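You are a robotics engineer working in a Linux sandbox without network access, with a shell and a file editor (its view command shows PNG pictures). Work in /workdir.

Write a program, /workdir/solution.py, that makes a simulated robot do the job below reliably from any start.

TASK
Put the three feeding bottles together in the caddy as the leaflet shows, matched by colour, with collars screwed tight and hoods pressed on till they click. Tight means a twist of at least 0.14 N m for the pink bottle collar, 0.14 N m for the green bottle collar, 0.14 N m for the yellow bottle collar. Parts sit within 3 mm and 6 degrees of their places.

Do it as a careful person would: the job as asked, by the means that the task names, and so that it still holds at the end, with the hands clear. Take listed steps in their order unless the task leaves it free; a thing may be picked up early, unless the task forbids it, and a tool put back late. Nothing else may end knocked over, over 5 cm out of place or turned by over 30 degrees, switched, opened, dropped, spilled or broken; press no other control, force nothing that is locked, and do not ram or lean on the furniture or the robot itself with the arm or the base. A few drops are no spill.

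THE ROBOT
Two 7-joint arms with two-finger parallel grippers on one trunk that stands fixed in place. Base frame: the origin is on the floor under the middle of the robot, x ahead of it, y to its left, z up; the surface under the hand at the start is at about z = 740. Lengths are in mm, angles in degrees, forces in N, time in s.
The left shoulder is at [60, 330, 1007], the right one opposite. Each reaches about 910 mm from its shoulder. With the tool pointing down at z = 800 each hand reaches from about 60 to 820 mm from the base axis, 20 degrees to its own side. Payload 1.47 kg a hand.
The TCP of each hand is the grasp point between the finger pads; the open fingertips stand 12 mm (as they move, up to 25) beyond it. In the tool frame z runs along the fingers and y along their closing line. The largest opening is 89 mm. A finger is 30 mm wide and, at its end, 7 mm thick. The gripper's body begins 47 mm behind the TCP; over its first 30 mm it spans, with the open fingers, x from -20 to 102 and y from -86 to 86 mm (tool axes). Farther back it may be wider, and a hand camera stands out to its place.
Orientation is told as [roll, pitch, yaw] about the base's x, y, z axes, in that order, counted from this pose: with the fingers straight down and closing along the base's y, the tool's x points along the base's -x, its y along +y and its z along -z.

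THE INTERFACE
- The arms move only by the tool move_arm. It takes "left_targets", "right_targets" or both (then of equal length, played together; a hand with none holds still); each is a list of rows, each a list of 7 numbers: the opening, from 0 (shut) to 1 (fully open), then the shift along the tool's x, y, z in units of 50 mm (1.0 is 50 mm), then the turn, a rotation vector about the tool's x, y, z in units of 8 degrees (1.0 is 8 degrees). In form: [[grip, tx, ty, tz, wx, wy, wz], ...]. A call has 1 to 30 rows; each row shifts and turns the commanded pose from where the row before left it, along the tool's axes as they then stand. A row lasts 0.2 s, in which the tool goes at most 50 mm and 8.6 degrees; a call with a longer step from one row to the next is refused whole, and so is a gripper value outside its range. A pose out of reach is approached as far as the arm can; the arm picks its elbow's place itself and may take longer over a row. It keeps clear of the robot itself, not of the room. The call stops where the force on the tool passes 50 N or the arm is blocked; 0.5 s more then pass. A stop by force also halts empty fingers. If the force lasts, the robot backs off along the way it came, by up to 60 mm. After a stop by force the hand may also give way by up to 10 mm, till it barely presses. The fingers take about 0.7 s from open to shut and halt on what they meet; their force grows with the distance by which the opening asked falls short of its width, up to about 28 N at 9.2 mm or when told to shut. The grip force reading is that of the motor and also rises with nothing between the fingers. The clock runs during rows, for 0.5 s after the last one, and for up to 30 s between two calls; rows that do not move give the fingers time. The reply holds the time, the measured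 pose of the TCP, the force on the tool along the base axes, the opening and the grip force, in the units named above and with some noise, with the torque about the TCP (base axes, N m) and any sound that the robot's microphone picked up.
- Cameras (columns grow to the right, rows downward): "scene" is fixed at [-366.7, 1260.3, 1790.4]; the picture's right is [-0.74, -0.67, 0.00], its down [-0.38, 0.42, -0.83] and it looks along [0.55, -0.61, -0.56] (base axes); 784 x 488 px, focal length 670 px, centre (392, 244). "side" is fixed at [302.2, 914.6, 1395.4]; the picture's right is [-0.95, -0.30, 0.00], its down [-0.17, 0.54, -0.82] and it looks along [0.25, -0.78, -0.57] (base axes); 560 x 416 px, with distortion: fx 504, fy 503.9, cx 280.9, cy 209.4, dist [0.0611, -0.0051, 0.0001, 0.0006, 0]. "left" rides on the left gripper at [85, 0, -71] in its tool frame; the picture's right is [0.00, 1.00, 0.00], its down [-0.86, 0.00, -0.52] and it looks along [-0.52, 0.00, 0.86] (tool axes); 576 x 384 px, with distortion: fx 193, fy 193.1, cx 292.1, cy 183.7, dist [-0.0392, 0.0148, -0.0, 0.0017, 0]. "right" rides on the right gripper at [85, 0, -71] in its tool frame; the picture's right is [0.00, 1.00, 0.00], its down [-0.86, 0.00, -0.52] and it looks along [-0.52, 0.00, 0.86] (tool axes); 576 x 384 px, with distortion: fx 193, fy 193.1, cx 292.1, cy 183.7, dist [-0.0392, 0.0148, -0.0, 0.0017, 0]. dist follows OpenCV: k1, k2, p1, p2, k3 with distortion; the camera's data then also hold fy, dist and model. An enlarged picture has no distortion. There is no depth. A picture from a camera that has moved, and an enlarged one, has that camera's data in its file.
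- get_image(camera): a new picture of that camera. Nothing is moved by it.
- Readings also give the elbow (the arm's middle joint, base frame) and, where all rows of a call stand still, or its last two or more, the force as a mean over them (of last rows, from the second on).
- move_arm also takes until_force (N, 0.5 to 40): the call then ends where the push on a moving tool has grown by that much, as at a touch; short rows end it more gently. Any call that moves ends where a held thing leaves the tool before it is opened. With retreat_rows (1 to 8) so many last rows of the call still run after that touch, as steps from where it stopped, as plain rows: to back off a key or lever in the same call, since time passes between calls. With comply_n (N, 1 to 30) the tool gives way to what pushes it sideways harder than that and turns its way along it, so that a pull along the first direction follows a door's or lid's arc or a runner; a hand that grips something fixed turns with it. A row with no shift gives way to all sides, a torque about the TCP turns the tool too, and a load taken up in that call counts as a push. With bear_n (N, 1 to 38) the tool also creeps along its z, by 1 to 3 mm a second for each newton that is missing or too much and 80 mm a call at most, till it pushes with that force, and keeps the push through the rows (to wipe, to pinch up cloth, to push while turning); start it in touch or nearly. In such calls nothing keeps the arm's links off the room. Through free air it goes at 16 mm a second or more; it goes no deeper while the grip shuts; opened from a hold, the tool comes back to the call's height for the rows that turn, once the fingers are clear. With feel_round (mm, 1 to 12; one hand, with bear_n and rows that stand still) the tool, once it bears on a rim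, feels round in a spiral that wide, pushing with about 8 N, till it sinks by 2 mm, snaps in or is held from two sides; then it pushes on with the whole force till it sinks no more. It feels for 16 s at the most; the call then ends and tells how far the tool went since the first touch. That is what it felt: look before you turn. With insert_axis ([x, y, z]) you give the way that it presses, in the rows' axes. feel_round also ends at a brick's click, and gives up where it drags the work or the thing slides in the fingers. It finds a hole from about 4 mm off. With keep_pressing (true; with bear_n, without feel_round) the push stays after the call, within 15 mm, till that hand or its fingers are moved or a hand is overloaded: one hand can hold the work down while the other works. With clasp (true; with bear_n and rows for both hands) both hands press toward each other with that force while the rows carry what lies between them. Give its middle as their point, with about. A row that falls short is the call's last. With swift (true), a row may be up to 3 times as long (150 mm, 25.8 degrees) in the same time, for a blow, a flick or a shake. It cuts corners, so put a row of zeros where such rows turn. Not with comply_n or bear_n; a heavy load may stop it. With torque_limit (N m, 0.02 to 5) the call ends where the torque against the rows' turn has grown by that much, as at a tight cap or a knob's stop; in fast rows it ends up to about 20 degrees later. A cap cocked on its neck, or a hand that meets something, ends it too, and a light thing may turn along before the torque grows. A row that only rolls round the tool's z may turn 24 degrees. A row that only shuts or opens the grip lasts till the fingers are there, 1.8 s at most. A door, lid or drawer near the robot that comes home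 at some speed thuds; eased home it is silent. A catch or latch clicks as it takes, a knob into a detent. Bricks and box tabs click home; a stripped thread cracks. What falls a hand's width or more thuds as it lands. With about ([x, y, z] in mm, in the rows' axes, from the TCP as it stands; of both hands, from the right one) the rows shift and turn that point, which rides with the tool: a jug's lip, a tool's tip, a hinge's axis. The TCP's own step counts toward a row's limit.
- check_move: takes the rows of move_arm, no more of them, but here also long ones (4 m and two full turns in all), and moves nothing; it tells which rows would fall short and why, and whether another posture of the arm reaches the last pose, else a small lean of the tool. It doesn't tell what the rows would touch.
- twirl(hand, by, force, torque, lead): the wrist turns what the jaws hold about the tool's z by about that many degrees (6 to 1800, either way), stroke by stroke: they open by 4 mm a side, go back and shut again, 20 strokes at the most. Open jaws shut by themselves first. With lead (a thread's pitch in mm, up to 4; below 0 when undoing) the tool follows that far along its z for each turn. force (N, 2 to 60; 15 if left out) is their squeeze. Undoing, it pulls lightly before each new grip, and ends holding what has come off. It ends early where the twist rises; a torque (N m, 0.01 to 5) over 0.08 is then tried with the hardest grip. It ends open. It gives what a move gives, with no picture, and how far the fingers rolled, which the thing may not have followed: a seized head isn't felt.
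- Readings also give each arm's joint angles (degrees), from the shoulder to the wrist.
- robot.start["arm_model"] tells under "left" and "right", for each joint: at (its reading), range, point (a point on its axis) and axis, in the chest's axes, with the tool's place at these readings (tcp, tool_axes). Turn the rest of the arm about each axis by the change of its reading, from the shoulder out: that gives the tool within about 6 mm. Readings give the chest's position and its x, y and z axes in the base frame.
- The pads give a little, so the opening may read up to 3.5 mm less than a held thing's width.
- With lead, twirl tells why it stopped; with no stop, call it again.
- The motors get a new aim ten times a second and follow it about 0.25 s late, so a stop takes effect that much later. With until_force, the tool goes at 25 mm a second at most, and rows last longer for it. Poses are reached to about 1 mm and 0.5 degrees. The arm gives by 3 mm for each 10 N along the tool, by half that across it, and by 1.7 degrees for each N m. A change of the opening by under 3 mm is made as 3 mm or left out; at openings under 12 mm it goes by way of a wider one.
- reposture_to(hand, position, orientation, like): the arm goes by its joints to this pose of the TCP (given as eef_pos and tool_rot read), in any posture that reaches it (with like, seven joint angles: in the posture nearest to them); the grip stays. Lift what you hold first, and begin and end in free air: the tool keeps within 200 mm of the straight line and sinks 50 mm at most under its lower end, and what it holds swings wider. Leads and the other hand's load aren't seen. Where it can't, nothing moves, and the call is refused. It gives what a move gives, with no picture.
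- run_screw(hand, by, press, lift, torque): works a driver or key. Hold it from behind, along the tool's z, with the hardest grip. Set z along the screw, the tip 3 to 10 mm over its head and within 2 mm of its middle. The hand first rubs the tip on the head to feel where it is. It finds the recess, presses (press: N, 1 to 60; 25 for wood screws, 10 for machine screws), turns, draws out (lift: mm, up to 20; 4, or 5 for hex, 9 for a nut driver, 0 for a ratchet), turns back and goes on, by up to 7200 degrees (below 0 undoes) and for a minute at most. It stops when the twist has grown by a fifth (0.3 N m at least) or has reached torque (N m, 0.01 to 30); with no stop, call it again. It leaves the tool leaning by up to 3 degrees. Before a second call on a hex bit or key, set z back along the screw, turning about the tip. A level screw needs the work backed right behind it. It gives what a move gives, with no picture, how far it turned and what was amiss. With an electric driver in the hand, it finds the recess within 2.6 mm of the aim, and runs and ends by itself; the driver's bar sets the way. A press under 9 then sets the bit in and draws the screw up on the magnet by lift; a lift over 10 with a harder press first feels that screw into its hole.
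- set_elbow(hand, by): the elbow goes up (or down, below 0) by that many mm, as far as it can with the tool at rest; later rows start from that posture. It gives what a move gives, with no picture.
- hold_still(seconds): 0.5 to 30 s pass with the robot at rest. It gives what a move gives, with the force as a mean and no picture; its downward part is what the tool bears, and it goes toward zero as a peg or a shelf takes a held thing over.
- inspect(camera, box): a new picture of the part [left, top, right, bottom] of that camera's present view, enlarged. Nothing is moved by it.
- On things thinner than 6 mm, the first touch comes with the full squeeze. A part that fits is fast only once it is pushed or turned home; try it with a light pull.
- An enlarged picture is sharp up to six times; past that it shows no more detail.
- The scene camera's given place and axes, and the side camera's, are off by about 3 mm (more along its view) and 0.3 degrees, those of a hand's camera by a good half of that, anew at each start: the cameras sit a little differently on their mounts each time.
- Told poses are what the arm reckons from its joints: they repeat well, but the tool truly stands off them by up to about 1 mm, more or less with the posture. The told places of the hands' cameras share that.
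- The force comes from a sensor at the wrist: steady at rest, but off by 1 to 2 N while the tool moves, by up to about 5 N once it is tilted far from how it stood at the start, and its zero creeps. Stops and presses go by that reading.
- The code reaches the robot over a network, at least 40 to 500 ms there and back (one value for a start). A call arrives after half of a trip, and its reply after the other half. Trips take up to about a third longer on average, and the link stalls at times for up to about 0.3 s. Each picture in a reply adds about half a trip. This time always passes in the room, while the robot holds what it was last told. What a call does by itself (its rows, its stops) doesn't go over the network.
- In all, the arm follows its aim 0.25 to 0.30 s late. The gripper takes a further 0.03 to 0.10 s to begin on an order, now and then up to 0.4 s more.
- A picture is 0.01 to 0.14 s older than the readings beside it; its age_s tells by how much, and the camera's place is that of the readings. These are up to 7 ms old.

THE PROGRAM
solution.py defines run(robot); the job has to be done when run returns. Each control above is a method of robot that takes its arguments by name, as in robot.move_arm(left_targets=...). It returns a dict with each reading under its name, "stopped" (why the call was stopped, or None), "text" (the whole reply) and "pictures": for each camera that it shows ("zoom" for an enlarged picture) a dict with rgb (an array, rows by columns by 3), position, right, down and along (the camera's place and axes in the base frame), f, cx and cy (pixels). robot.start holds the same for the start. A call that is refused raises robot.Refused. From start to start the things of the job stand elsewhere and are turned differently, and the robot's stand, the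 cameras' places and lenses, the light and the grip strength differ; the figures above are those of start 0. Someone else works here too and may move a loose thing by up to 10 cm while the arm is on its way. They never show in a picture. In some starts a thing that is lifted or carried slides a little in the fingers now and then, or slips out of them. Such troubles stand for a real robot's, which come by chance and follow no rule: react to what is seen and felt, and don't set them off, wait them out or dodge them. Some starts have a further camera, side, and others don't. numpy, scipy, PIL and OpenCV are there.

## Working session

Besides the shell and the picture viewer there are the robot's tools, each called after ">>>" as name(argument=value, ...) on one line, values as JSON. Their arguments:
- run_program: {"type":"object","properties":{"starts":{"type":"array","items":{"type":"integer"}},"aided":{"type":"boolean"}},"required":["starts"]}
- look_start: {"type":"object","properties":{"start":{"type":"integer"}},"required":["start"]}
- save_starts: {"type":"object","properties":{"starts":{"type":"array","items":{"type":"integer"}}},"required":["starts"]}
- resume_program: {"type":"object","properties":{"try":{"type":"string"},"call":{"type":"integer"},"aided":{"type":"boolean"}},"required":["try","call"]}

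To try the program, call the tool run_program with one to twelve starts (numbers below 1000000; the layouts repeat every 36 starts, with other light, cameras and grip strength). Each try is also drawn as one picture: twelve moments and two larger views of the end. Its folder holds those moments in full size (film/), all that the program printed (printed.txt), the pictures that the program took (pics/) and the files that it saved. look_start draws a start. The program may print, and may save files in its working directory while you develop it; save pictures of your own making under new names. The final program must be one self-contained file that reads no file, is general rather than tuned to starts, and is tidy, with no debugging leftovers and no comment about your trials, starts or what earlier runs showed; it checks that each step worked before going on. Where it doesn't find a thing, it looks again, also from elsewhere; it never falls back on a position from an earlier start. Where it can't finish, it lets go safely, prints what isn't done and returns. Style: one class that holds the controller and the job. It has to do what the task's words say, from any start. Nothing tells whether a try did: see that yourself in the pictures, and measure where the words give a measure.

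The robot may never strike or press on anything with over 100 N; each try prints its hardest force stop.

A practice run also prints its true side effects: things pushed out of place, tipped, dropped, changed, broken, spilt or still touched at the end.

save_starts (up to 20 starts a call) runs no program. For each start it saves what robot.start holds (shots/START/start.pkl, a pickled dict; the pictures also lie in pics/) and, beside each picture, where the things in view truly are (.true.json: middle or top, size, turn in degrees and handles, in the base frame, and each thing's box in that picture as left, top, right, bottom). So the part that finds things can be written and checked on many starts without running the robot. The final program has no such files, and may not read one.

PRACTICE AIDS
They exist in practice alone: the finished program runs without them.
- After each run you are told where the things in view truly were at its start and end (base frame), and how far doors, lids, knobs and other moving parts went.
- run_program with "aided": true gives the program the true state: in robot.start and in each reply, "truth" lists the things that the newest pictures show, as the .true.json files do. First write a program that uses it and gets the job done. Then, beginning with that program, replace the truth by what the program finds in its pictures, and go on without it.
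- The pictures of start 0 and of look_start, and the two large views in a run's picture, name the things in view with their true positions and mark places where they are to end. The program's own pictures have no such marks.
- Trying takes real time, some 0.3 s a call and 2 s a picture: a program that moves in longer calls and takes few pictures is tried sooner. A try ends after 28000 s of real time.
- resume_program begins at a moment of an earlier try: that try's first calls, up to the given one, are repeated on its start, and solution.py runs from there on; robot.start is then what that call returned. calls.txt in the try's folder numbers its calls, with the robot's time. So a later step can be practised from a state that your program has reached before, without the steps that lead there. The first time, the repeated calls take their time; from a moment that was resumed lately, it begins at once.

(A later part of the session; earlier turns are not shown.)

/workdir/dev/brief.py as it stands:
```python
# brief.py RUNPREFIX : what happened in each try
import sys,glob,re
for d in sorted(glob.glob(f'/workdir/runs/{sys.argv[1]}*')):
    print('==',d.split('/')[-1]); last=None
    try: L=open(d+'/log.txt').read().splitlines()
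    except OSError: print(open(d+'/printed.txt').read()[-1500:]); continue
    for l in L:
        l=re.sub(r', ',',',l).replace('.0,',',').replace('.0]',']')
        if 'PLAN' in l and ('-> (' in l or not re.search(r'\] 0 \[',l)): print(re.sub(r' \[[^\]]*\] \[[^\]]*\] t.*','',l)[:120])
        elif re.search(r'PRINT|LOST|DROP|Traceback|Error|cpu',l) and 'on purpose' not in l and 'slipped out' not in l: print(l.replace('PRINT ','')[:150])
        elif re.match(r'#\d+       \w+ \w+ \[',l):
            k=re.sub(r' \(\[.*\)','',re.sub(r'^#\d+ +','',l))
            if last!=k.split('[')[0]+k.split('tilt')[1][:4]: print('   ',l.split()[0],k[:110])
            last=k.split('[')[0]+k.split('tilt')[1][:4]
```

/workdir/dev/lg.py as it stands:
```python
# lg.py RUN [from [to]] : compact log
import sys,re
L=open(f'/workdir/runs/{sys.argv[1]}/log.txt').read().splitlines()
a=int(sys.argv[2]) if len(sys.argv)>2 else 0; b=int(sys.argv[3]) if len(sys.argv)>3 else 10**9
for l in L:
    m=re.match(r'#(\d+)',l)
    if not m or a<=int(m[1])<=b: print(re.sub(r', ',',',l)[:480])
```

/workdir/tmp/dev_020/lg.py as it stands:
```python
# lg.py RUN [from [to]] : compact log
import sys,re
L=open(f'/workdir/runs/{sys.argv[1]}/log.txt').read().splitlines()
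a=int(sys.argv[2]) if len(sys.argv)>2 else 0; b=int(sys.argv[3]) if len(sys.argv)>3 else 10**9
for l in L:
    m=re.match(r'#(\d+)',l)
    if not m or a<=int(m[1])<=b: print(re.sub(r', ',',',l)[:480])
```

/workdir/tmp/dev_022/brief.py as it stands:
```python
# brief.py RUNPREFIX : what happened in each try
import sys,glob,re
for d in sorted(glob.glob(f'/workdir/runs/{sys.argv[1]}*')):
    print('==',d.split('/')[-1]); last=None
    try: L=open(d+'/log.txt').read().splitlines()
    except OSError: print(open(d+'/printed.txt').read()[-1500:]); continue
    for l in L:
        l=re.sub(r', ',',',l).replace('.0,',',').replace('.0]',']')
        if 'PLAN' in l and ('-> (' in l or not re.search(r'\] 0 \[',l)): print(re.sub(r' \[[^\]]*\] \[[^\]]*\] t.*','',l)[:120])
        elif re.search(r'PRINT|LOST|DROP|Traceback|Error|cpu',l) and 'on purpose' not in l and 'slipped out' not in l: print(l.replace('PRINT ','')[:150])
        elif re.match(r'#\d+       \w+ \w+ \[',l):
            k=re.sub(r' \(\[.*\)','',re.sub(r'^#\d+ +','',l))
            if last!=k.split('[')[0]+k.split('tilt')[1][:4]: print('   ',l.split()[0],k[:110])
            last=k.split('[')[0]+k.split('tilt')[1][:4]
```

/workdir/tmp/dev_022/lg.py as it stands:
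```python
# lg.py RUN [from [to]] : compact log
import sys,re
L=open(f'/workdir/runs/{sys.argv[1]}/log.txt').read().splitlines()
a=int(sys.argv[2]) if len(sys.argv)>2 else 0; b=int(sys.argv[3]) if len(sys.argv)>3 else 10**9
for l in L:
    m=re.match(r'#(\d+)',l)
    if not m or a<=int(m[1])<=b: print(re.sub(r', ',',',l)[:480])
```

>>> run_program(starts=[6,7,9,10,13,14,15,17], aided=true)

```text
start 6: the program ran to its end; ended at 3548 s after 1623 calls; force stops 1, the hardest at 50 N; side effects: bot hood yellow on the floor; picture: runs/023_start6/film.png
truly, at the start (base frame, mm): bottle caddy middle [529.0, 120.0, 755.0], turned -90.0 degrees; pink feeding bottle middle [779.0, 424.0, 800.0], turned -15.0 degrees; vent tube middle [625.0, 103.0, 773.0], turned 110.0 degrees; teat middle [761.0, -152.0, 761.0], turned 148.0 degrees; green feeding bottle middle [709.0, 127.0, 800.0], turned -120.0 degrees; vent tube middle [405.0, 112.0, 773.0], turned -20.0 degrees; teat middle [633.0, 40.0, 761.0], turned -13.0 degrees; yellow feeding bottle middle [641.0, 285.0, 800.0], turned 67.0 degrees; vent tube middle [529.0, -86.0, 773.0], turned -14.0 degrees; teat middle [525.0, -290.0, 761.0], turned -16.0 degrees; pink bottle collar middle [519.0, -212.0, 750.0], turned -79.0 degrees; pink bottle hood middle [543.0, 403.0, 765.0], turned 151.0 degrees; green bottle collar middle [410.0, -263.0, 750.0], turned 131.0 degrees; green bottle hood middle [434.0, 194.0, 765.0], turned 11.0 degrees; yellow bottle collar middle [423.0, -77.0, 750.0], turned -51.0 degrees; yellow bottle hood middle [441.0, 308.0, 765.0], turned -151.0 degrees
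truly, at the end (base frame, mm): bottle caddy middle [531.0, 120.0, 755.0], turned -90.0 degrees; pink feeding bottle middle [531.0, 214.0, 806.0], turned -46.0 degrees; vent tube middle [532.0, 120.0, 850.0], turned 88.0 degrees; teat middle [532.0, 120.0, 890.0], turned 67.0 degrees; green feeding bottle middle [532.0, 120.0, 806.0], turned -149.0 degrees; vent tube middle [530.0, 25.0, 850.0], turned -52.0 degrees; teat middle [531.0, 213.0, 890.0], turned -92.0 degrees; yellow feeding bottle middle [530.0, 25.0, 806.0], turned -66.0 degrees; vent tube middle [531.0, 214.0, 850.0], turned -75.0 degrees; teat middle [530.0, 25.0, 890.0], turned -4.0 degrees; pink bottle collar middle [531.0, 214.0, 865.0], turned -58.0 degrees; pink bottle hood middle [531.0, 214.0, 893.0], turned 67.0 degrees; green bottle collar middle [532.0, 120.0, 865.0], turned 142.0 degrees; green bottle hood middle [532.0, 120.0, 893.0], turned -106.0 degrees; yellow bottle collar middle [530.0, 25.0, 865.0], turned -56.0 degrees; yellow bottle hood middle [-598.0, -484.0, 25.0], turned 134.0 degrees
Setback: dropped on purpose
Setback: dropped on purpose
Setback: the tube has swung round in the fingers
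Setback: the tube has swung round in the fingers
Setback: the tube has swung round in the fingers
Setback: the tube has swung round in the fingers
Setback: the tube has swung round in the fingers
Setback: the tube has swung round in the fingers
Setback: the tube has swung round in the fingers
Setback: the tube has swung round in the fingers
Setback: the tube has swung round in the fingers
Setback: dropped on purpose
Setback: a part has slipped out of the fingers
Setback: the left arm has been stopped (stopped in row 1 (left hand): the force on the tool passed its limit at 50 N (the readings are from after the stop); the commanded pose is now the measured one)
Setback: a part has slipped out of the fingers
Setback: dropped on purpose
Setback: no hood is in sight and within reach
Setback: no hood is in sight and within reach
Setback: no hood is in sight and within reach
Setback: no hood is in sight and within reach
Setback: no hood is in sight and within reach
Setback: no hood is in sight and within reach
Setback: no hood is in sight and within reach
Setback: no hood is in sight and within reach
Setback: no hood is in sight and within reach
Setback: no hood is in sight and within reach
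Setback: no hood is in sight and within reach
Setback: no hood is in sight and within reach
Setback: no hood is in sight and within reach
Setback: no hood is in sight and within reach
Setback: no hood is in sight and within reach
Not done: the hood of the yellow bottle

start 7: the program ran to its end; ended at 1506 s after 915 calls; force stops 0; side effects: none; picture: runs/023_start7/film.png
truly, at the start (base frame, mm): bottle caddy middle [452.0, 15.0, 755.0], turned -87.0 degrees; pink feeding bottle middle [693.0, 367.0, 800.0], turned 120.0 degrees; vent tube middle [332.0, -142.0, 773.0], turned 128.0 degrees; teat middle [600.0, 50.0, 761.0], turned -35.0 degrees; green feeding bottle middle [598.0, 223.0, 800.0], turned 165.0 degrees; vent tube middle [430.0, -376.0, 773.0], turned -148.0 degrees; teat middle [589.0, -45.0, 761.0], turned 70.0 degrees; yellow feeding bottle middle [694.0, 184.0, 800.0], turned -19.0 degrees; vent tube middle [694.0, -61.0, 773.0], turned 72.0 degrees; teat middle [567.0, -375.0, 761.0], turned 39.0 degrees; pink bottle collar middle [339.0, -292.0, 750.0], turned -25.0 degrees; pink bottle hood middle [438.0, 386.0, 765.0], turned 1.0 degrees; green bottle collar middle [480.0, -288.0, 750.0], turned 65.0 degrees; green bottle hood middle [494.0, 223.0, 765.0], turned -124.0 degrees; yellow bottle collar middle [475.0, -181.0, 750.0], turned 179.0 degrees; yellow bottle hood middle [360.0, 204.0, 765.0], turned -81.0 degrees
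truly, at the end (base frame, mm): bottle caddy middle [454.0, 16.0, 755.0], turned -87.0 degrees; pink feeding bottle middle [449.0, 111.0, 806.0], turned 71.0 degrees; vent tube middle [459.0, -79.0, 850.0], turned 124.0 degrees; teat middle [459.0, -79.0, 890.0], turned -82.0 degrees; green feeding bottle middle [455.0, 16.0, 806.0], turned 94.0 degrees; vent tube middle [448.0, 111.0, 850.0], turned -110.0 degrees; teat middle [455.0, 15.0, 890.0], turned 67.0 degrees; yellow feeding bottle middle [459.0, -78.0, 806.0], turned -64.0 degrees; vent tube middle [455.0, 15.0, 850.0], turned -52.0 degrees; teat middle [448.0, 111.0, 890.0], turned 30.0 degrees; pink bottle collar middle [449.0, 111.0, 865.0], turned -5.0 degrees; pink bottle hood middle [449.0, 111.0, 893.0], turned -37.0 degrees; green bottle collar middle [455.0, 16.0, 865.0], turned 88.0 degrees; green bottle hood middle [455.0, 16.0, 893.0], turned 165.0 degrees; yellow bottle collar middle [459.0, -78.0, 865.0], turned -110.0 degrees; yellow bottle hood middle [459.0, -78.0, 893.0], turned -115.0 degrees
Setback: dropped on purpose
Setback: a part has slipped out of the fingers
Setback: the collar of the green bottle does not go in
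Setback: a hood is not where it was
Setback: dropped on purpose
All three bottles are put together.

start 9: the program ran to its end; ended at 1072 s after 536 calls; force stops 0; side effects: bot vent0 on the floor; picture: runs/023_start9/film.png
truly, at the start (base frame, mm): bottle caddy middle [542.0, 72.0, 755.0], turned -87.0 degrees; pink feeding bottle middle [669.0, 516.0, 800.0], turned -177.0 degrees; vent tube middle [421.0, -85.0, 773.0], turned 24.0 degrees; teat middle [679.0, 7.0, 761.0], turned 137.0 degrees; green feeding bottle middle [651.0, 186.0, 800.0], turned -128.0 degrees; vent tube middle [658.0, -97.0, 773.0], turned 77.0 degrees; teat middle [745.0, 19.0, 761.0], turned -19.0 degrees; yellow feeding bottle middle [687.0, 301.0, 800.0], turned 121.0 degrees; vent tube middle [750.0, -262.0, 773.0], turned 115.0 degrees; teat middle [476.0, -278.0, 761.0], turned -17.0 degrees; pink bottle collar middle [580.0, -295.0, 750.0], turned 81.0 degrees; pink bottle hood middle [684.0, 411.0, 765.0], turned 68.0 degrees; green bottle collar middle [474.0, -387.0, 750.0], turned 124.0 degrees; green bottle hood middle [540.0, 259.0, 765.0], turned -166.0 degrees; yellow bottle collar middle [509.0, -155.0, 750.0], turned -76.0 degrees; yellow bottle hood middle [497.0, 356.0, 765.0], turned -151.0 degrees
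truly, at the end (base frame, mm): bottle caddy middle [542.0, 72.0, 755.0], turned -87.0 degrees; pink feeding bottle middle [536.0, 167.0, 806.0], turned 131.0 degrees; vent tube middle [202.0, 23.0, 59.0], turned -75.0 degrees; teat middle [679.0, 7.0, 761.0], turned 137.0 degrees; green feeding bottle middle [542.0, 72.0, 806.0], turned -142.0 degrees; vent tube middle [542.0, 72.0, 850.0], turned 112.0 degrees; teat middle [745.0, 19.0, 761.0], turned -19.0 degrees; yellow feeding bottle middle [548.0, -23.0, 806.0], turned -158.0 degrees; vent tube middle [536.0, 168.0, 850.0], turned 155.0 degrees; teat middle [476.0, -278.0, 761.0], turned -17.0 degrees; pink bottle collar middle [580.0, -295.0, 750.0], turned 81.0 degrees; pink bottle hood middle [714.0, 448.0, 765.0], turned 57.0 degrees; green bottle collar middle [474.0, -387.0, 750.0], turned 124.0 degrees; green bottle hood middle [540.0, 259.0, 765.0], turned -166.0 degrees; yellow bottle collar middle [509.0, -155.0, 750.0], turned -76.0 degrees; yellow bottle hood middle [650.0, 179.0, 765.0], turned 178.0 degrees
Setback: dropped on purpose
Setback: dropped on purpose
Setback: no tube is in sight and within reach
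Setback: no tube is in sight and within reach
Setback: no tube is in sight and within reach
Setback: no tube is in sight and within reach
Setback: no tube is in sight and within reach
Setback: no tube is in sight and within reach
Setback: no tube is in sight and within reach
Setback: no tube is in sight and within reach
Setback: no tube is in sight and within reach
Setback: no tube is in sight and within reach
Setback: no tube is in sight and within reach
Setback: no tube is in sight and within reach
Setback: no tube is in sight and within reach
Setback: no tube is in sight and within reach
Setback: no tube is in sight and within reach
Not done: the tube of the yellow bottle, the teat of the pink bottle, the teat of the green bottle, the teat of the yellow bottle, the collar of the pink bottle, the collar of the green bottle, the collar of the yellow bottle, the hood of the pink bottle, the hood of the green bottle, the hood of the yellow bottle

start 10: the program ran to its end; ended at 2253 s after 1037 calls; force stops 0; side effects: none; picture: runs/023_start10/film.png
truly, at the start (base frame, mm): bottle caddy middle [538.0, -37.0, 755.0], turned -80.0 degrees; pink feeding bottle middle [713.0, 229.0, 800.0], turned -98.0 degrees; vent tube middle [372.0, -4.0, 773.0], turned -167.0 degrees; teat middle [725.0, -116.0, 761.0], turned 158.0 degrees; green feeding bottle middle [682.0, -15.0, 800.0], turned 149.0 degrees; vent tube middle [658.0, -443.0, 773.0], turned -152.0 degrees; teat middle [539.0, -416.0, 761.0], turned -8.0 degrees; yellow feeding bottle middle [590.0, 159.0, 800.0], turned -96.0 degrees; vent tube middle [712.0, -282.0, 773.0], turned -86.0 degrees; teat middle [405.0, -215.0, 761.0], turned 171.0 degrees; pink bottle collar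 middle [419.0, -387.0, 750.0], turned -21.0 degrees; pink bottle hood middle [616.0, 268.0, 765.0], turned -85.0 degrees; green bottle collar middle [433.0, -477.0, 750.0], turned 179.0 degrees; green bottle hood middle [515.0, 174.0, 765.0], turned -91.0 degrees; yellow bottle collar middle [509.0, -282.0, 750.0], turned -66.0 degrees; yellow bottle hood middle [437.0, 229.0, 765.0], turned 160.0 degrees
truly, at the end (base frame, mm): bottle caddy middle [538.0, -37.0, 755.0], turned -80.0 degrees; pink feeding bottle middle [522.0, 57.0, 806.0], turned -117.0 degrees; vent tube middle [556.0, -131.0, 850.0], turned 168.0 degrees; teat middle [583.0, -182.0, 751.0], turned 134.0 degrees; green feeding bottle middle [538.0, -38.0, 806.0], turned 169.0 degrees; vent tube middle [539.0, -37.0, 850.0], turned -106.0 degrees; teat middle [557.0, -131.0, 890.0], turned 26.0 degrees; yellow feeding bottle middle [555.0, -131.0, 806.0], turned -121.0 degrees; vent tube middle [521.0, 56.0, 850.0], turned -134.0 degrees; teat middle [539.0, -38.0, 890.0], turned -164.0 degrees; pink bottle collar middle [419.0, -387.0, 750.0], turned -21.0 degrees; pink bottle hood middle [616.0, 268.0, 765.0], turned -85.0 degrees; green bottle collar middle [433.0, -477.0, 750.0], turned 179.0 degrees; green bottle hood middle [515.0, 174.0, 765.0], turned -91.0 degrees; yellow bottle collar middle [509.0, -282.0, 750.0], turned -66.0 degrees; yellow bottle hood middle [437.0, 229.0, 765.0], turned 160.0 degrees
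Setback: dropped on purpose
Setback: the tube has swung round in the fingers
Setback: the tube has swung round in the fingers
Setback: the tube has swung round in the fingers
Setback: the tube has swung round in the fingers
Setback: the tube has swung round in the fingers
Setback: the tube has swung round in the fingers
Setback: the tube has swung round in the fingers
Setback: the tube has swung round in the fingers
Setback: the tube has swung round in the fingers
Setback: the right arm does not get there
Setback: dropped on purpose
Setback: no teat is in sight and within reach
Setback: no teat is in sight and within reach
Setback: no teat is in sight and within reach
Setback: no teat is in sight and within reach
Setback: no teat is in sight and within reach
Setback: no teat is in sight and within reach
Setback: no teat is in sight and within reach
Setback: no teat is in sight and within reach
Setback: no teat is in sight and within reach
Setback: no teat is in sight and within reach
Setback: no teat is in sight and within reach
Setback: no teat is in sight and within reach
Setback: no teat is in sight and within reach
Setback: no teat is in sight and within reach
Not done: the teat of the pink bottle, the collar of the pink bottle, the collar of the green bottle, the collar of the yellow bottle, the hood of the pink bottle, the hood of the green bottle, the hood of the yellow bottle

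start 13: the program ran to its end; ended at 1368 s after 602 calls; force stops 0; side effects: none; picture: runs/023_start13/film.png
truly, at the start (base frame, mm): bottle caddy middle [490.0, 78.0, 755.0], turned -2.0 degrees; pink feeding bottle middle [600.0, 398.0, 800.0], turned 176.0 degrees; vent tube middle [619.0, -160.0, 773.0], turned -18.0 degrees; teat middle [623.0, -23.0, 761.0], turned -9.0 degrees; green feeding bottle middle [520.0, 208.0, 800.0], turned -121.0 degrees; vent tube middle [351.0, -278.0, 773.0], turned -165.0 degrees; teat middle [386.0, -122.0, 761.0], turned 130.0 degrees; yellow feeding bottle middle [510.0, 319.0, 800.0], turned 34.0 degrees; vent tube middle [435.0, -312.0, 773.0], turned 150.0 degrees; teat middle [498.0, -126.0, 761.0], turned 164.0 degrees; pink bottle collar middle [292.0, -179.0, 750.0], turned -114.0 degrees; pink bottle hood middle [372.0, 405.0, 765.0], turned -15.0 degrees; green bottle collar middle [398.0, -396.0, 750.0], turned 53.0 degrees; green bottle hood middle [430.0, 198.0, 765.0], turned 144.0 degrees; yellow bottle collar middle [447.0, -48.0, 750.0], turned -175.0 degrees; yellow bottle hood middle [344.0, 291.0, 765.0], turned 12.0 degrees
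truly, at the end (base frame, mm): bottle caddy middle [490.0, 78.0, 755.0], turned -2.0 degrees; pink feeding bottle middle [396.0, 83.0, 806.0], turned -55.0 degrees; vent tube middle [490.0, 78.0, 850.0], turned 9.0 degrees; teat middle [396.0, 82.0, 890.0], turned 61.0 degrees; green feeding bottle middle [489.0, 78.0, 806.0], turned -136.0 degrees; vent tube middle [584.0, 74.0, 850.0], turned -130.0 degrees; teat middle [490.0, 78.0, 890.0], turned 158.0 degrees; yellow feeding bottle middle [584.0, 74.0, 806.0], turned 9.0 degrees; vent tube middle [396.0, 82.0, 850.0], turned -167.0 degrees; teat middle [595.0, 7.0, 751.0], turned 142.0 degrees; pink bottle collar middle [292.0, -179.0, 750.0], turned -114.0 degrees; pink bottle hood middle [372.0, 405.0, 765.0], turned -15.0 degrees; green bottle collar middle [398.0, -396.0, 750.0], turned 53.0 degrees; green bottle hood middle [430.0, 198.0, 765.0], turned 144.0 degrees; yellow bottle collar middle [447.0, -48.0, 750.0], turned -175.0 degrees; yellow bottle hood middle [344.0, 291.0, 765.0], turned 12.0 degrees
Setback: dropped on purpose
Setback: a part has slipped out of the fingers
Setback: a part has slipped out of the fingers
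Setback: dropped on purpose
Setback: no teat is in sight and within reach
Setback: no teat is in sight and within reach
Setback: no teat is in sight and within reach
Setback: no teat is in sight and within reach
Setback: no teat is in sight and within reach
Setback: no teat is in sight and within reach
Setback: no teat is in sight and within reach
Setback: no teat is in sight and within reach
Setback: no teat is in sight and within reach
Setback: no teat is in sight and within reach
Setback: no teat is in sight and within reach
Setback: no teat is in sight and within reach
Setback: no teat is in sight and within reach
Setback: no teat is in sight and within reach
Not done: the teat of the yellow bottle, the collar of the pink bottle, the collar of the green bottle, the collar of the yellow bottle, the hood of the pink bottle, the hood of the green bottle, the hood of the yellow bottle

start 14: the program ran to its end; ended at 3383 s after 1681 calls; force stops 0; side effects: none; picture: runs/023_start14/film.png
truly, at the start (base frame, mm): bottle caddy middle [446.0, 122.0, 755.0], turned -75.0 degrees; pink feeding bottle middle [552.0, 457.0, 800.0], turned -161.0 degrees; vent tube middle [574.0, 74.0, 773.0], turned -84.0 degrees; teat middle [388.0, -105.0, 761.0], turned -111.0 degrees; green feeding bottle middle [593.0, 164.0, 800.0], turned -109.0 degrees; vent tube middle [390.0, -327.0, 773.0], turned -96.0 degrees; teat middle [690.0, -105.0, 761.0], turned -87.0 degrees; yellow feeding bottle middle [621.0, 312.0, 800.0], turned -120.0 degrees; vent tube middle [455.0, -91.0, 773.0], turned 130.0 degrees; teat middle [363.0, -241.0, 761.0], turned -81.0 degrees; pink bottle collar middle [312.0, -135.0, 750.0], turned -82.0 degrees; pink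 bottle hood middle [326.0, 530.0, 765.0], turned 74.0 degrees; green bottle collar middle [429.0, -222.0, 750.0], turned 90.0 degrees; green bottle hood middle [449.0, 325.0, 765.0], turned 62.0 degrees; yellow bottle collar middle [308.0, 75.0, 750.0], turned -44.0 degrees; yellow bottle hood middle [370.0, 432.0, 765.0], turned -21.0 degrees
truly, at the end (base frame, mm): bottle caddy middle [449.0, 121.0, 755.0], turned -75.0 degrees; pink feeding bottle middle [424.0, 212.0, 806.0], turned 152.0 degrees; vent tube middle [425.0, 212.0, 850.0], turned -48.0 degrees; teat middle [473.0, 29.0, 890.0], turned -140.0 degrees; green feeding bottle middle [449.0, 120.0, 806.0], turned -140.0 degrees; vent tube middle [449.0, 121.0, 850.0], turned -73.0 degrees; teat middle [425.0, 212.0, 890.0], turned -44.0 degrees; yellow feeding bottle middle [473.0, 29.0, 806.0], turned -169.0 degrees; vent tube middle [473.0, 29.0, 850.0], turned -82.0 degrees; teat middle [449.0, 121.0, 890.0], turned -168.0 degrees; pink bottle collar middle [424.0, 212.0, 865.0], turned -54.0 degrees; pink bottle hood middle [424.0, 212.0, 893.0], turned 19.0 degrees; green bottle collar middle [449.0, 120.0, 865.0], turned 106.0 degrees; green bottle hood middle [449.0, 120.0, 893.0], turned -13.0 degrees; yellow bottle collar middle [473.0, 29.0, 865.0], turned -48.0 degrees; yellow bottle hood middle [473.0, 29.0, 893.0], turned -74.0 degrees
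Setback: dropped on purpose
Setback: a part has slipped out of the fingers
Setback: the tube has swung round in the fingers
Setback: the tube has swung round in the fingers
Setback: the tube has swung round in the fingers
Setback: the tube has swung round in the fingers
Setback: the tube has swung round in the fingers
Setback: the tube has swung round in the fingers
Setback: the tube has swung round in the fingers
Setback: the tube has swung round in the fingers
Setback: the tube has swung round in the fingers
Setback: a part has slipped out of the fingers
Setback: the tube has swung round in the fingers
Setback: dropped on purpose
Setback: a part has slipped out of the fingers
Setback: the fingers have not got the teat
Setback: the fingers have not got the teat
Setback: the fingers have not got the teat
Setback: a part has slipped out of the fingers
Setback: the fingers have not got the teat
Setback: dropped on purpose
All three bottles are put together.

start 15: the program ran to its end; ended at 967 s after 463 calls; force stops 0; side effects: bot vent0 on the floor; picture: runs/023_start15/film.png
truly, at the start (base frame, mm): bottle caddy middle [536.0, 119.0, 755.0], turned 94.0 degrees; pink feeding bottle middle [743.0, 484.0, 800.0], turned 11.0 degrees; vent tube middle [412.0, -129.0, 773.0], turned -3.0 degrees; teat middle [686.0, 36.0, 761.0], turned 117.0 degrees; green feeding bottle middle [764.0, 244.0, 800.0], turned -111.0 degrees; vent tube middle [590.0, -323.0, 773.0], turned 103.0 degrees; teat middle [706.0, 154.0, 761.0], turned -11.0 degrees; yellow feeding bottle middle [668.0, 283.0, 800.0], turned 18.0 degrees; vent tube middle [600.0, -84.0, 773.0], turned -129.0 degrees; teat middle [436.0, -53.0, 761.0], turned 41.0 degrees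; pink bottle collar middle [615.0, -223.0, 750.0], turned 16.0 degrees; pink bottle hood middle [678.0, 409.0, 765.0], turned 175.0 degrees; green bottle collar middle [497.0, -177.0, 750.0], turned 63.0 degrees; green bottle hood middle [578.0, 319.0, 765.0], turned 104.0 degrees; yellow bottle collar middle [524.0, -79.0, 750.0], turned -79.0 degrees; yellow bottle hood middle [440.0, 314.0, 765.0], turned -176.0 degrees
truly, at the end (base frame, mm): bottle caddy middle [536.0, 119.0, 755.0], turned 94.0 degrees; pink feeding bottle middle [542.0, 24.0, 806.0], turned -34.0 degrees; vent tube middle [344.0, -117.0, 27.0], turned -11.0 degrees; teat middle [686.0, 36.0, 761.0], turned 117.0 degrees; green feeding bottle middle [536.0, 120.0, 806.0], turned -144.0 degrees; vent tube middle [536.0, 119.0, 850.0], turned 146.0 degrees; teat middle [706.0, 154.0, 761.0], turned -11.0 degrees; yellow feeding bottle middle [529.0, 214.0, 806.0], turned -6.0 degrees; vent tube middle [543.0, 23.0, 850.0], turned -118.0 degrees; teat middle [436.0, -53.0, 761.0], turned 41.0 degrees; pink bottle collar middle [615.0, -223.0, 750.0], turned 16.0 degrees; pink bottle hood middle [678.0, 409.0, 765.0], turned 175.0 degrees; green bottle collar middle [497.0, -177.0, 750.0], turned 63.0 degrees; green bottle hood middle [578.0, 319.0, 765.0], turned 104.0 degrees; yellow bottle collar middle [524.0, -79.0, 750.0], turned -79.0 degrees; yellow bottle hood middle [440.0, 314.0, 765.0], turned -176.0 degrees
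Setback: dropped on purpose
Setback: no tube is in sight and within reach
Setback: no tube is in sight and within reach
Setback: no tube is in sight and within reach
Setback: no tube is in sight and within reach
Setback: no tube is in sight and within reach
Setback: no tube is in sight and within reach
Setback: no tube is in sight and within reach
Setback: no tube is in sight and within reach
Setback: no tube is in sight and within reach
Setback: no tube is in sight and within reach
Setback: no tube is in sight and within reach
Setback: no tube is in sight and within reach
Setback: no tube is in sight and within reach
Setback: no tube is in sight and within reach
Setback: no tube is in sight and within reach
Not done: the tube of the yellow bottle, the teat of the pink bottle, the teat of the green bottle, the teat of the yellow bottle, the collar of the pink bottle, the collar of the green bottle, the collar of the yellow bottle, the hood of the pink bottle, the hood of the green bottle, the hood of the yellow bottle

start 17: the program ran to its end; ended at 980 s after 432 calls; force stops 0; side effects: none; picture: runs/023_start17/film.png
truly, at the start (base frame, mm): bottle caddy middle [559.0, 23.0, 755.0], turned -92.0 degrees; pink feeding bottle middle [714.0, 334.0, 800.0], turned 177.0 degrees; vent tube middle [772.0, -166.0, 773.0], turned 14.0 degrees; teat middle [724.0, -40.0, 761.0], turned -13.0 degrees; green feeding bottle middle [672.0, 39.0, 800.0], turned -146.0 degrees; vent tube middle [423.0, 19.0, 773.0], turned 153.0 degrees; teat middle [550.0, -395.0, 761.0], turned 142.0 degrees; yellow feeding bottle middle [745.0, 253.0, 800.0], turned 163.0 degrees; vent tube middle [647.0, -422.0, 773.0], turned 95.0 degrees; teat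 middle [603.0, -232.0, 761.0], turned 62.0 degrees; pink bottle collar middle [528.0, -270.0, 750.0], turned -94.0 degrees; pink bottle hood middle [489.0, 203.0, 765.0], turned 7.0 degrees; green bottle collar middle [435.0, -421.0, 750.0], turned -167.0 degrees; green bottle hood middle [700.0, 150.0, 765.0], turned -160.0 degrees; yellow bottle collar middle [524.0, -177.0, 750.0], turned -139.0 degrees; yellow bottle hood middle [487.0, 320.0, 765.0], turned 58.0 degrees
truly, at the end (base frame, mm): bottle caddy middle [559.0, 23.0, 755.0], turned -92.0 degrees; pink feeding bottle middle [563.0, 117.0, 806.0], turned 169.0 degrees; vent tube middle [772.0, -166.0, 773.0], turned 14.0 degrees; teat middle [625.0, 275.0, 761.0], turned 38.0 degrees; green feeding bottle middle [654.0, -67.0, 767.0], turned 171.0 degrees; vent tube middle [423.0, 19.0, 773.0], turned 153.0 degrees; teat middle [550.0, -395.0, 761.0], turned 142.0 degrees; yellow feeding bottle middle [555.0, -72.0, 806.0], turned 130.0 degrees; vent tube middle [647.0, -422.0, 773.0], turned 95.0 degrees; teat middle [603.0, -232.0, 761.0], turned 62.0 degrees; pink bottle collar middle [528.0, -270.0, 750.0], turned -94.0 degrees; pink bottle hood middle [489.0, 203.0, 765.0], turned 7.0 degrees; green bottle collar middle [435.0, -421.0, 750.0], turned -167.0 degrees; green bottle hood middle [700.0, 150.0, 765.0], turned -160.0 degrees; yellow bottle collar middle [524.0, -177.0, 750.0], turned -139.0 degrees; yellow bottle hood middle [487.0, 320.0, 765.0], turned 58.0 degrees
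Setback: dropped on purpose
Setback: no bottle is in sight and within reach
Setback: a bottle is not where it was
Setback: no bottle is in sight and within reach
Setback: no bottle is in sight and within reach
Setback: no bottle is in sight and within reach
Setback: no bottle is in sight and within reach
Setback: the fingers have not got the bottle
Setback: no bottle is in sight and within reach
Setback: no bottle is in sight and within reach
Setback: no bottle is in sight and within reach
Setback: no bottle is in sight and within reach
Setback: no bottle is in sight and within reach
Setback: no bottle is in sight and within reach
Setback: no bottle is in sight and within reach
Not done: the green bottle, the tube of the pink bottle, the tube of the green bottle, the tube of the yellow bottle, the teat of the pink bottle, the teat of the green bottle, the teat of the yellow bottle, the collar of the pink bottle, the collar of the green bottle, the collar of the yellow bottle, the hood of the pink bottle, the hood of the green bottle, the hood of the yellow bottle
```

```bash
cd /workdir; for s in 6 10 14; do python dev/brief.py 023_start$s | head -22; done
```

```text
== 023_start6
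    #23 teat yellow [758,-156,740] tilt 0 to 0 ERR [-2.8,-4.2,0] 0
#34 DROP bottle [632,287,889.5] 5 t 85.50
    #57 bottle pink [778,420,740] tilt 0 to 0 ERR [-0.6,-4,0.5] 0
    #57 teat yellow [758,-156,740] tilt 0 to 0 ERR [-2.8,-4.1,0] 0
    #57 bottle yellow [615,297,767] tilt 89 to 153 ERR [-1.1,-1.9,0] 90
#99 PLAN hood pink -> ([680,210,740],0) left 0 31.80 [542.9,399.7,740] 0
    #135 teat yellow [758,-156,740] tilt 0 to 0 ERR [-3,-3.7,0] 0
    #135 bottle yellow [615,296,767] tilt 89 to 154 ERR [-1.3,-2.8,0] 90
#136 PLAN bottle yellow -> yellow left -55 41.64 [615.4,296.2,767] 89
#166 DROP tube [526.6,-90.9,895.2] 2 t 376.80
    #190 teat yellow [758,-155,740] tilt 0 to 0 ERR [-3.3,-3.2,0] 0
    #190 tube blue [674,3,744] tilt 73 to 174 ERR [0,-3.2,0.5] 73
#235 PLAN tube blue -> ([682,329,744],73) leftROUGH 15 91.39 [673.7,2.6,743.8] 73
    #271 teat yellow [758,-155,740] tilt 0 to 0 ERR [-2.8,-3.2,0] 0
    #271 tube blue [693,324,744] tilt 73 to -156 ERR [-0.5,-3.2,0.5] 73
#272 PLAN tube blue -> pink left -55 34.21 [692.6,323.6,743.8] 73
#289 Setback: the tube has swung round in the fingers
    #317 teat yellow [758,-156,740] tilt 0 to 0 ERR [-2.6,-4.3,0] 0
    #317 tube blue [693,321,744] tilt 73 to -156 ERR [-0.7,-3.5,0.5] 73
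#318 PLAN tube blue -> pink left -55 39.20 [693.5,321.2,743.8] 73
#334 Setback: the tube has swung round in the fingers
== 023_start10
#136 DROP tube [716.8,-283.3,909.9] 3 t 246.00
    #160 tube blue [805,-440,744] tilt 73 to 119 ERR [-1.3,0.4,0.5] 73
#161 PLAN tube blue -> ([692,-12,744],73) rightROUGH 15 13.97 [805.1,-440.4,743.8] 73
#197 PLAN tube blue -> pink right -64 45.86 [701.9,-4.9,743.8] 73
#213 Setback: the tube has swung round in the fingers
#241 PLAN tube blue -> pink left -64 49.28 [702.8,-4,743.8] 73
#256 Setback: the tube has swung round in the fingers
#284 PLAN tube blue -> ([691,106,744],73) left -73 53.07 [702.7,-5.3,743.8] 73
#320 PLAN tube blue -> pink left -55 31.89 [691,103.7,743.8] 73
#337 Setback: the tube has swung round in the fingers
#365 PLAN tube blue -> pink left -55 36.98 [691.5,105.8,743.8] 73
#379 Setback: the tube has swung round in the fingers
#407 PLAN tube blue -> pink left -46 40.13 [692.5,105.1,743.8] 73
#423 Setback: the tube has swung round in the fingers
#452 PLAN tube blue -> pink left -55 41.92 [691.8,104.3,743.8] 73
#466 Setback: the tube has swung round in the fingers
#493 PLAN tube blue -> pink left -46 44.73 [693.6,102.6,743.8] 73
#506 Setback: the tube has swung round in the fingers
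#536 PLAN tube blue -> pink right -46 44.94 [694.4,101.8,743.8] 73
#553 Setback: the tube has swung round in the fingers
#581 PLAN tube blue -> pink left -46 42.40 [695.3,103.2,743.8] 73
== 023_start14
#92 DROP tube [437.9,-86.1,896.8] 11 t 165.30
    #115 tube blue [450,-92,744] tilt 73 to 134 ERR [-0.8,-0.3,0.5] 73
#159 PLAN tube blue -> ([602,232,744],73) leftROUGH 0 2.64 [450.5,-92.1,743.8] 73
#194 PLAN tube blue -> yellow left -46 32.23 [606.6,223.3,743.8] 73
#202 LOST tube foot [606.6,222,914.8] from [535.5,257,775.8] t 387.40
#225 PLAN tube blue -> ([602,232,744],73) leftROUGH 0 199.69 [408.9,270.8,743.8] 73
#260 PLAN tube blue -> yellow left -55 33.15 [609.4,251.5,743.8] 73
#276 Setback: the tube has swung round in the fingers
#306 PLAN tube blue -> yellow left -55 38.04 [608.8,250.3,743.8] 73
#322 Setback: the tube has swung round in the fingers
#350 PLAN tube blue -> yellow left -55 43.18 [610.8,251.3,743.8] 73
#366 Setback: the tube has swung round in the fingers
#395 PLAN tube blue -> yellow right -55 45.20 [610.8,251.6,743.8] 73
#411 Setback: the tube has swung round in the fingers
#441 PLAN tube blue -> yellow left -64 45.30 [611.2,251.7,743.8] 73
#457 Setback: the tube has swung round in the fingers
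#485 PLAN tube blue -> yellow left -55 48.22 [611.7,251.2,743.8] 73
#501 Setback: the tube has swung round in the fingers
#530 PLAN tube blue -> yellow right -55 50.15 [612.1,251.3,743.8] 73
#546 Setback: the tube has swung round in the fingers
#574 PLAN tube blue -> yellow left -64 50.39 [611.5,253.9,743.8] 73
```

```bash
cd /workdir && for s in 7 9 13 15 17; do python dev/brief.py 023_start$s | grep -v "no .* is in sight" | head -16; done
```

```text
== 023_start7
#136 DROP tube [695.3,-66.1,911.5] 3 t 223.40
    #159 tube blue [572,8,788] tilt 128 to 0 ERR [-0.8,-0.1,0.3] 128
#160 PLAN tube blue -> ([624,170,788],128) leftROUGH 8 13.36 [572,7.9,787.7] 128
    #193 collar yellow [474,-181,760] tilt 180 to 45 ERR [-1.1,0.3,0] 0
    #193 tube blue [617,149,788] tilt 128 to 136 ERR [-1.7,0.5,0.3] 128
#194 PLAN tube blue -> ([662,169,744],73) left -73 68.84 [617.4,148.5,787.7] 128
#203 LOST tube foot [619,148.4,939.9] from [602.3,163.1,793.5] t 368.20
    #226 tube blue [520,246,744] tilt 73 to -45 ERR [-1.5,0.5,0.5] 73
#227 PLAN tube blue -> green left 55 30.38 [520.1,246.1,743.8] 73
#372 Setback: the collar of the green bottle does not go in
#659 Setback: a hood is not where it was
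#725 DROP hood [496.8,222.9,945.9] 5 t 1193.30
    #748 hood green [770,491,779] tilt 119 to 75 ERR [0.8,-1.2,1.1] 126
#782 PLAN hood green -> ([632,94,779],119) leftROUGH 15 21.45 [770.2,490.7,779.2] 119
    #818 hood green [626,102,779] tilt 118 to 116 ERR [0.8,-0,1.1] 127
== 023_start9
    #24 bottle yellow [689,305,740] tilt 0 to 0 ERR [2.2,3.7,0.5] 0
#34 DROP bottle [681.3,318.6,891.3] 11 t 78.70
    #58 bottle yellow [586,326,767] tilt 89 to 116 ERR [0.5,2.1,0] 90
#105 PLAN hood yellow -> ([650,180,740],0) left 0 30.45 [497.5,356.6,740] 0
    #139 bottle yellow [586,326,767] tilt 90 to 116 ERR [0.6,2.2,0] 90
#140 PLAN bottle yellow -> yellow left 55 42.22 [586.5,326,767] 90
#171 DROP tube [436.2,-85,896.8] 9 t 348.00
#536 Not done: the tube of the yellow bottle,the teat of the pink bottle,the teat of the green bottle,the teat of the yellow bottle,the collar of the 
#536 cpu 300.39
== 023_start13
#72 DROP bottle [613.1,391.3,896.8] 9 t 152.20
    #99 bottle pink [562,233,767] tilt 89 to -9 ERR [1.8,0.6,0] 90
#100 PLAN bottle pink -> ([520,280,767],90) left 90 71.20 [562.2,233,767] 89
#110 LOST bottle foot [512.6,209.5,921.8] from [638.6,217,781.4] t 241.10
#133 PLAN bottle pink -> pink right -64 50.02 [570.7,311.7,767] 89
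#137 PLAN bottle pink -> pink left 55 46.72 [531.9,236.3,767] 90
#145 LOST bottle foot [530.9,235.5,921.9] from [572.5,315.6,775.6] t 334.70
    #168 bottle pink [598,183,767] tilt 90 to 86 ERR [0.5,0.2,0] 90
#169 PLAN bottle pink -> pink left -55 47.94 [597.8,182.8,767] 90
#301 DROP teat [500.8,-133.5,939.4] 12 t 637.20
    #324 teat yellow [587,-11,759] tilt 109 to 61 ERR [1.8,-0.2,1.1] 108
#602 Not done: the teat of the yellow bottle,the collar of the pink bottle,the collar of the green bottle,the collar of the yellow bottle,the hood of 
#602 cpu 353.33
== 023_start15
#96 DROP tube [429.5,-140.1,899.3] 14 t 186.00
#463 Not done: the tube of the yellow bottle,the teat of the pink bottle,the teat of the green bottle,the teat of the yellow bottle,the collar of the 
#463 cpu 233.82
== 023_start17
#56 DROP bottle [668.8,23.2,897.5] 10 t 109.10
    #82 bottle green [662,-8,767] tilt 89 to -98 ERR [-0.5,-0.8,0] 90
#105 PLAN teat yellow -> ([625,275,746],20) right 15 52.16 [723.1,-40,740] 0
    #161 bottle green [438,-406,740] tilt 0 to 0 ERR [-216,-339.5,33.5] 90
    #161 collar green [654,-49,775] tilt 52 to -103 ERR [217.6,364.3,30.7] 0
#164 Setback: a bottle is not where it was
    #185 bottle green [662,-8,767] tilt 89 to -97 ERR [0.3,-1.1,0] 90
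    #271 bottle green [438,-407,740] tilt 0 to 0 ERR [-216.5,-340,33.5] 90
#280 Setback: the fingers have not got the bottle
    #302 bottle green [663,-8,767] tilt 89 to -99 ERR [-1.2,-1.2,0] 90
#432 Not done: the green bottle,the tube of the pink bottle,the tube of the green bottle,the tube of the yellow bottle,the teat of the pink bottle,the
#432 cpu 368.84
```

```bash
cd /workdir && python dev/lg.py 023_start6 271 292 | cut -c1-260; python dev/lg.py 023_start14 260 277 | cut -c1-260; python dev/looks.py 023_start6 275 279 284 289 023_start14 276 2>&1 | tail -1
```

```text
#271    now [4.3,-51.8,-31.0,146.2,-16.7,52.6,-15.6] [381.0,-500.6,1069.4,30.1,-0.4,0.1]
#271 rack 0.62 [650.0,-122.0,0.0] 0
#271 leaf 0.65 [782.0,158.0,0.0] -4
#271 SURVEY t 581.90 10 of 10
#271       teat yellow [758.0,-155.0,740.0] tilt 0 to 0 ([(0.79,0),(0.71,109)],0.8,1) ERR [-2.8,-3.2,0.0] 0
#271       tube blue [693.0,324.0,744.0] tilt 73 to -156 ([(0.38,0),(0.83,73),(0.67,128),(0.65,180)],0.83,71) ERR [-0.5,-3.2,0.5] 73
#271   survey bottle pink [526.5,212.3,746.0] d 0.43 0.62 3966 ERR [-0.5,-2.7,0.5] 0
#271   survey tube blue [525.4,116.9,817.0] d 0.49 0.85 7268 ERR [-1.6,-2.1,0.2] 0
#271   survey tube blue [527.9,24.2,817.0] d 2.83 0.84 8574 ERR [-1.1,-1.8,0.2] 0
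#272 PLAN tube blue -> pink left -55 34.21 [692.6,323.6,743.8] 73 [16.5,7.3,23.8] [38.3,39.5,-134.1] t 581.90
#274   rests tube 73 -156 0.93 [(0.49,0,0),(0.93,73,-157),(0.72,127,-157),(0.59,180,45)] (array([-0.24,-3.34, 0.55]),73)
#274   pick tube blue [693.1,322.9,743.8] d 0.13 0.93 975 ERR [-0.3,-3.3,0.5] 73
#278   pick tube blue [693.2,323.3,743.8] d 0.45 0.91 1856 ERR [-0.1,-2.9,0.5] 73
#280 width 17.70 27.80 [-0.4,1.3,0.2]
#283   held tube d [3.7,3.8,-0.4] tilt 1.04 0.81 0.85 873 o 17.70 ERR [-2.2,-0.4,0.8] 2
#283   place bottle pink [526.8,215.9,746.0] d 3.53 0.87 1967 ERR [-0.2,0.9,0.5] 0
#289   held tube d [25.5,26.2,4.7] tilt 45.16 0.63 0.77 869 o 17.70 ERR [-0.4,-0.3,0.7] 2
#289 PRINT Setback: the tube has swung round in the fingers
#260 PLAN tube blue -> yellow left -55 33.15 [609.4,251.5,743.8] 73 [17.9,1.5,4.9] [50.3,22.2,-156.2] t 504.00
#262   rests tube 73 -175 0.93 [(0.49,0,0),(0.93,73,-175),(0.72,128,-175),(0.59,180,45)] (array([-1.03,-1.38, 0.55]),73)
#262   pick tube blue [608.7,251.3,743.8] d 0.70 0.93 977 ERR [-1.0,-1.4,0.5] 73
#266   pick tube blue [608.8,251.2,743.8] d 0.18 0.93 1856 ERR [-0.8,-1.5,0.5] 73
#267 width 17.60 28.10 [-0.8,-0.2,0.4]
#270   held tube d [4.9,2.2,-0.5] tilt 0.92 0.81 0.85 873 o 17.60 ERR [-1.5,-1.4,0.8] 0
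#270   place bottle yellow [471.6,27.2,746.0] d 3.26 0.87 1978 ERR [0.6,-0.8,0.5] 0
#276   held tube d [36.5,16.3,3.5] tilt 40.43 0.60 0.77 875 o 17.60 ERR [-0.8,-1.9,1.1] 0
#276 PRINT Setback: the tube has swung round in the fingers
IndexError: list index out of range
```

```bash
cd /workdir && python dev/looks.py 023_start6 283 289 023_start14 270 276; grep -n "held" runs/023_start6/log.txt | cut -c1-150 | head -40 | tail -28
```

```text
156:#328   held tube d [3.2, 3.3, -1.0] tilt 1.32 0.82 0.89 873 o 17.70 ERR [-1.4, -0.4, 0.8] 1
158:#334   held tube d [27.6, 28.9, 3.6] tilt 45.41 0.61 0.75 866 o 17.70 ERR [-1.5, -0.5, 0.4] 1
175:#372   held tube d [6.0, 6.2, -3.1] tilt 7.36 0.79 0.84 907 o 18.00 ERR [-1.5, -1.0, 0.5] 2
177:#378   held tube d [24.1, 24.9, -2.7] tilt 38.15 0.60 0.74 910 o 18.00 ERR [-0.9, -0.7, 0.8] 2
196:#417   held tube d [2.8, 2.9, -1.0] tilt 0.71 0.82 0.88 863 o 17.70 ERR [-1.2, -1.3, 0.9] 1
198:#421   held tube d [25.7, 26.9, 3.7] tilt 43.70 0.59 0.77 866 o 17.70 ERR [-0.9, -0.4, 1.0] 1
217:#461   held tube d [1.4, -5.0, 0.8] tilt 3.17 0.77 0.88 968 o 17.70 ERR [0.2, -0.6, 0.7] 1
219:#467   held tube d [8.0, -28.2, 9.1] tilt 55.47 0.57 0.82 920 o 17.70 ERR [1.5, -5.9, 0.6] 4
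234:#504   held tube d [8.2, 8.5, -3.6] tilt 6.57 0.79 0.86 904 o 18.00 ERR [-1.4, -0.9, 0.2] 1
236:#510   held tube d [22.3, 23.1, -1.5] tilt 37.58 0.60 0.75 911 o 18.00 ERR [-1.4, -1.5, 0.6] 1
257:#551   held tube d [1.2, -4.1, -0.0] tilt 0.63 0.81 0.90 892 o 17.10 ERR [-0.7, -0.3, 0.7] 0
259:#557   held tube d [9.7, -34.1, 2.9] tilt 49.97 0.50 0.76 853 o 17.70 ERR [-0.3, -4.2, 3.0] 0
278:#596   held tube d [8.5, 8.8, -3.5] tilt 4.18 0.72 0.80 924 o 17.10 ERR [-3.3, -4.3, 0.8] 6
280:#599   held tube d [25.7, 26.1, -4.2] tilt 36.27 0.61 0.77 918 o 17.10 ERR [-4.1, -3.8, 0.4] 6
297:#637   held tube d [8.1, 8.5, -3.3] tilt 1.21 0.77 0.85 909 o 17.10 ERR [-2.6, -1.9, 0.9] 3
299:#640   held tube d [16.4, 17.1, 0.7] tilt 40.30 0.64 0.75 924 o 17.10 ERR [5.7, 6.8, -2.6] 3
335:#715   held tube d [6.1, 6.2, -7.8] tilt 0.47 0.76 0.85 971 o 17.70 ERR [-1.2, 0.1, 3.0] 3
337:#721   held tube d [8.4, 8.7, -1.5] tilt 23.73 0.74 0.81 1043 o 17.70 ERR [4.3, 6.3, -6.3] 2
344:#738   held teat d [0.0, 0.0, 0.7] tilt 0.10 0.83 0.83 867 o 22.90 ERR [0.9, 1.4, 0.0] 0
346:#744   held teat d [0.0, 0.0, 1.3] tilt 0.10 0.82 0.83 847 o 22.90 ERR [1.3, 0.4, -0.3] 0
353:#761   held teat d [0.0, 0.0, 0.8] tilt 0.28 0.79 0.85 860 o 22.90 ERR [-0.1, -1.5, 0.0] 0
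355:#767   held teat d [0.0, 0.0, -0.0] tilt 0.22 0.79 0.84 871 o 22.90 ERR [-0.5, -1.7, 0.0] 0
385:#833    >> ['stopped in row 3 (left hand): the held thing left the tool; the commanded pose is now the measured one']
436:#897    >> ['stops so far: 1, the hardest at 50 N', 'stopped in row 3 (left hand): the held thing left the tool; the commanded pose is now the mea
513:#970   held teat d [0.0, 0.0, 2.5] tilt 0.14 0.83 0.85 876 o 22.90 ERR [-0.0, -1.1, 0.3] 1
517:#973   held teat d [0.0, 0.0, 0.5] tilt 0.14 0.83 0.83 885 o 22.90 ERR [-0.1, -1.0, -0.6] 0
533:#988   held collar d [0.0, 0.0, -0.2] tilt 0.32 0.72 0.73 1504 o 50.80 ERR [-0.1, -1.9, -0.2] 1
538:#992   held collar d [0.0, 0.0, 0.1] tilt 0.41 0.70 0.70 1480 o 50.50 ERR [-0.4, -1.2, 0.3] 1
```

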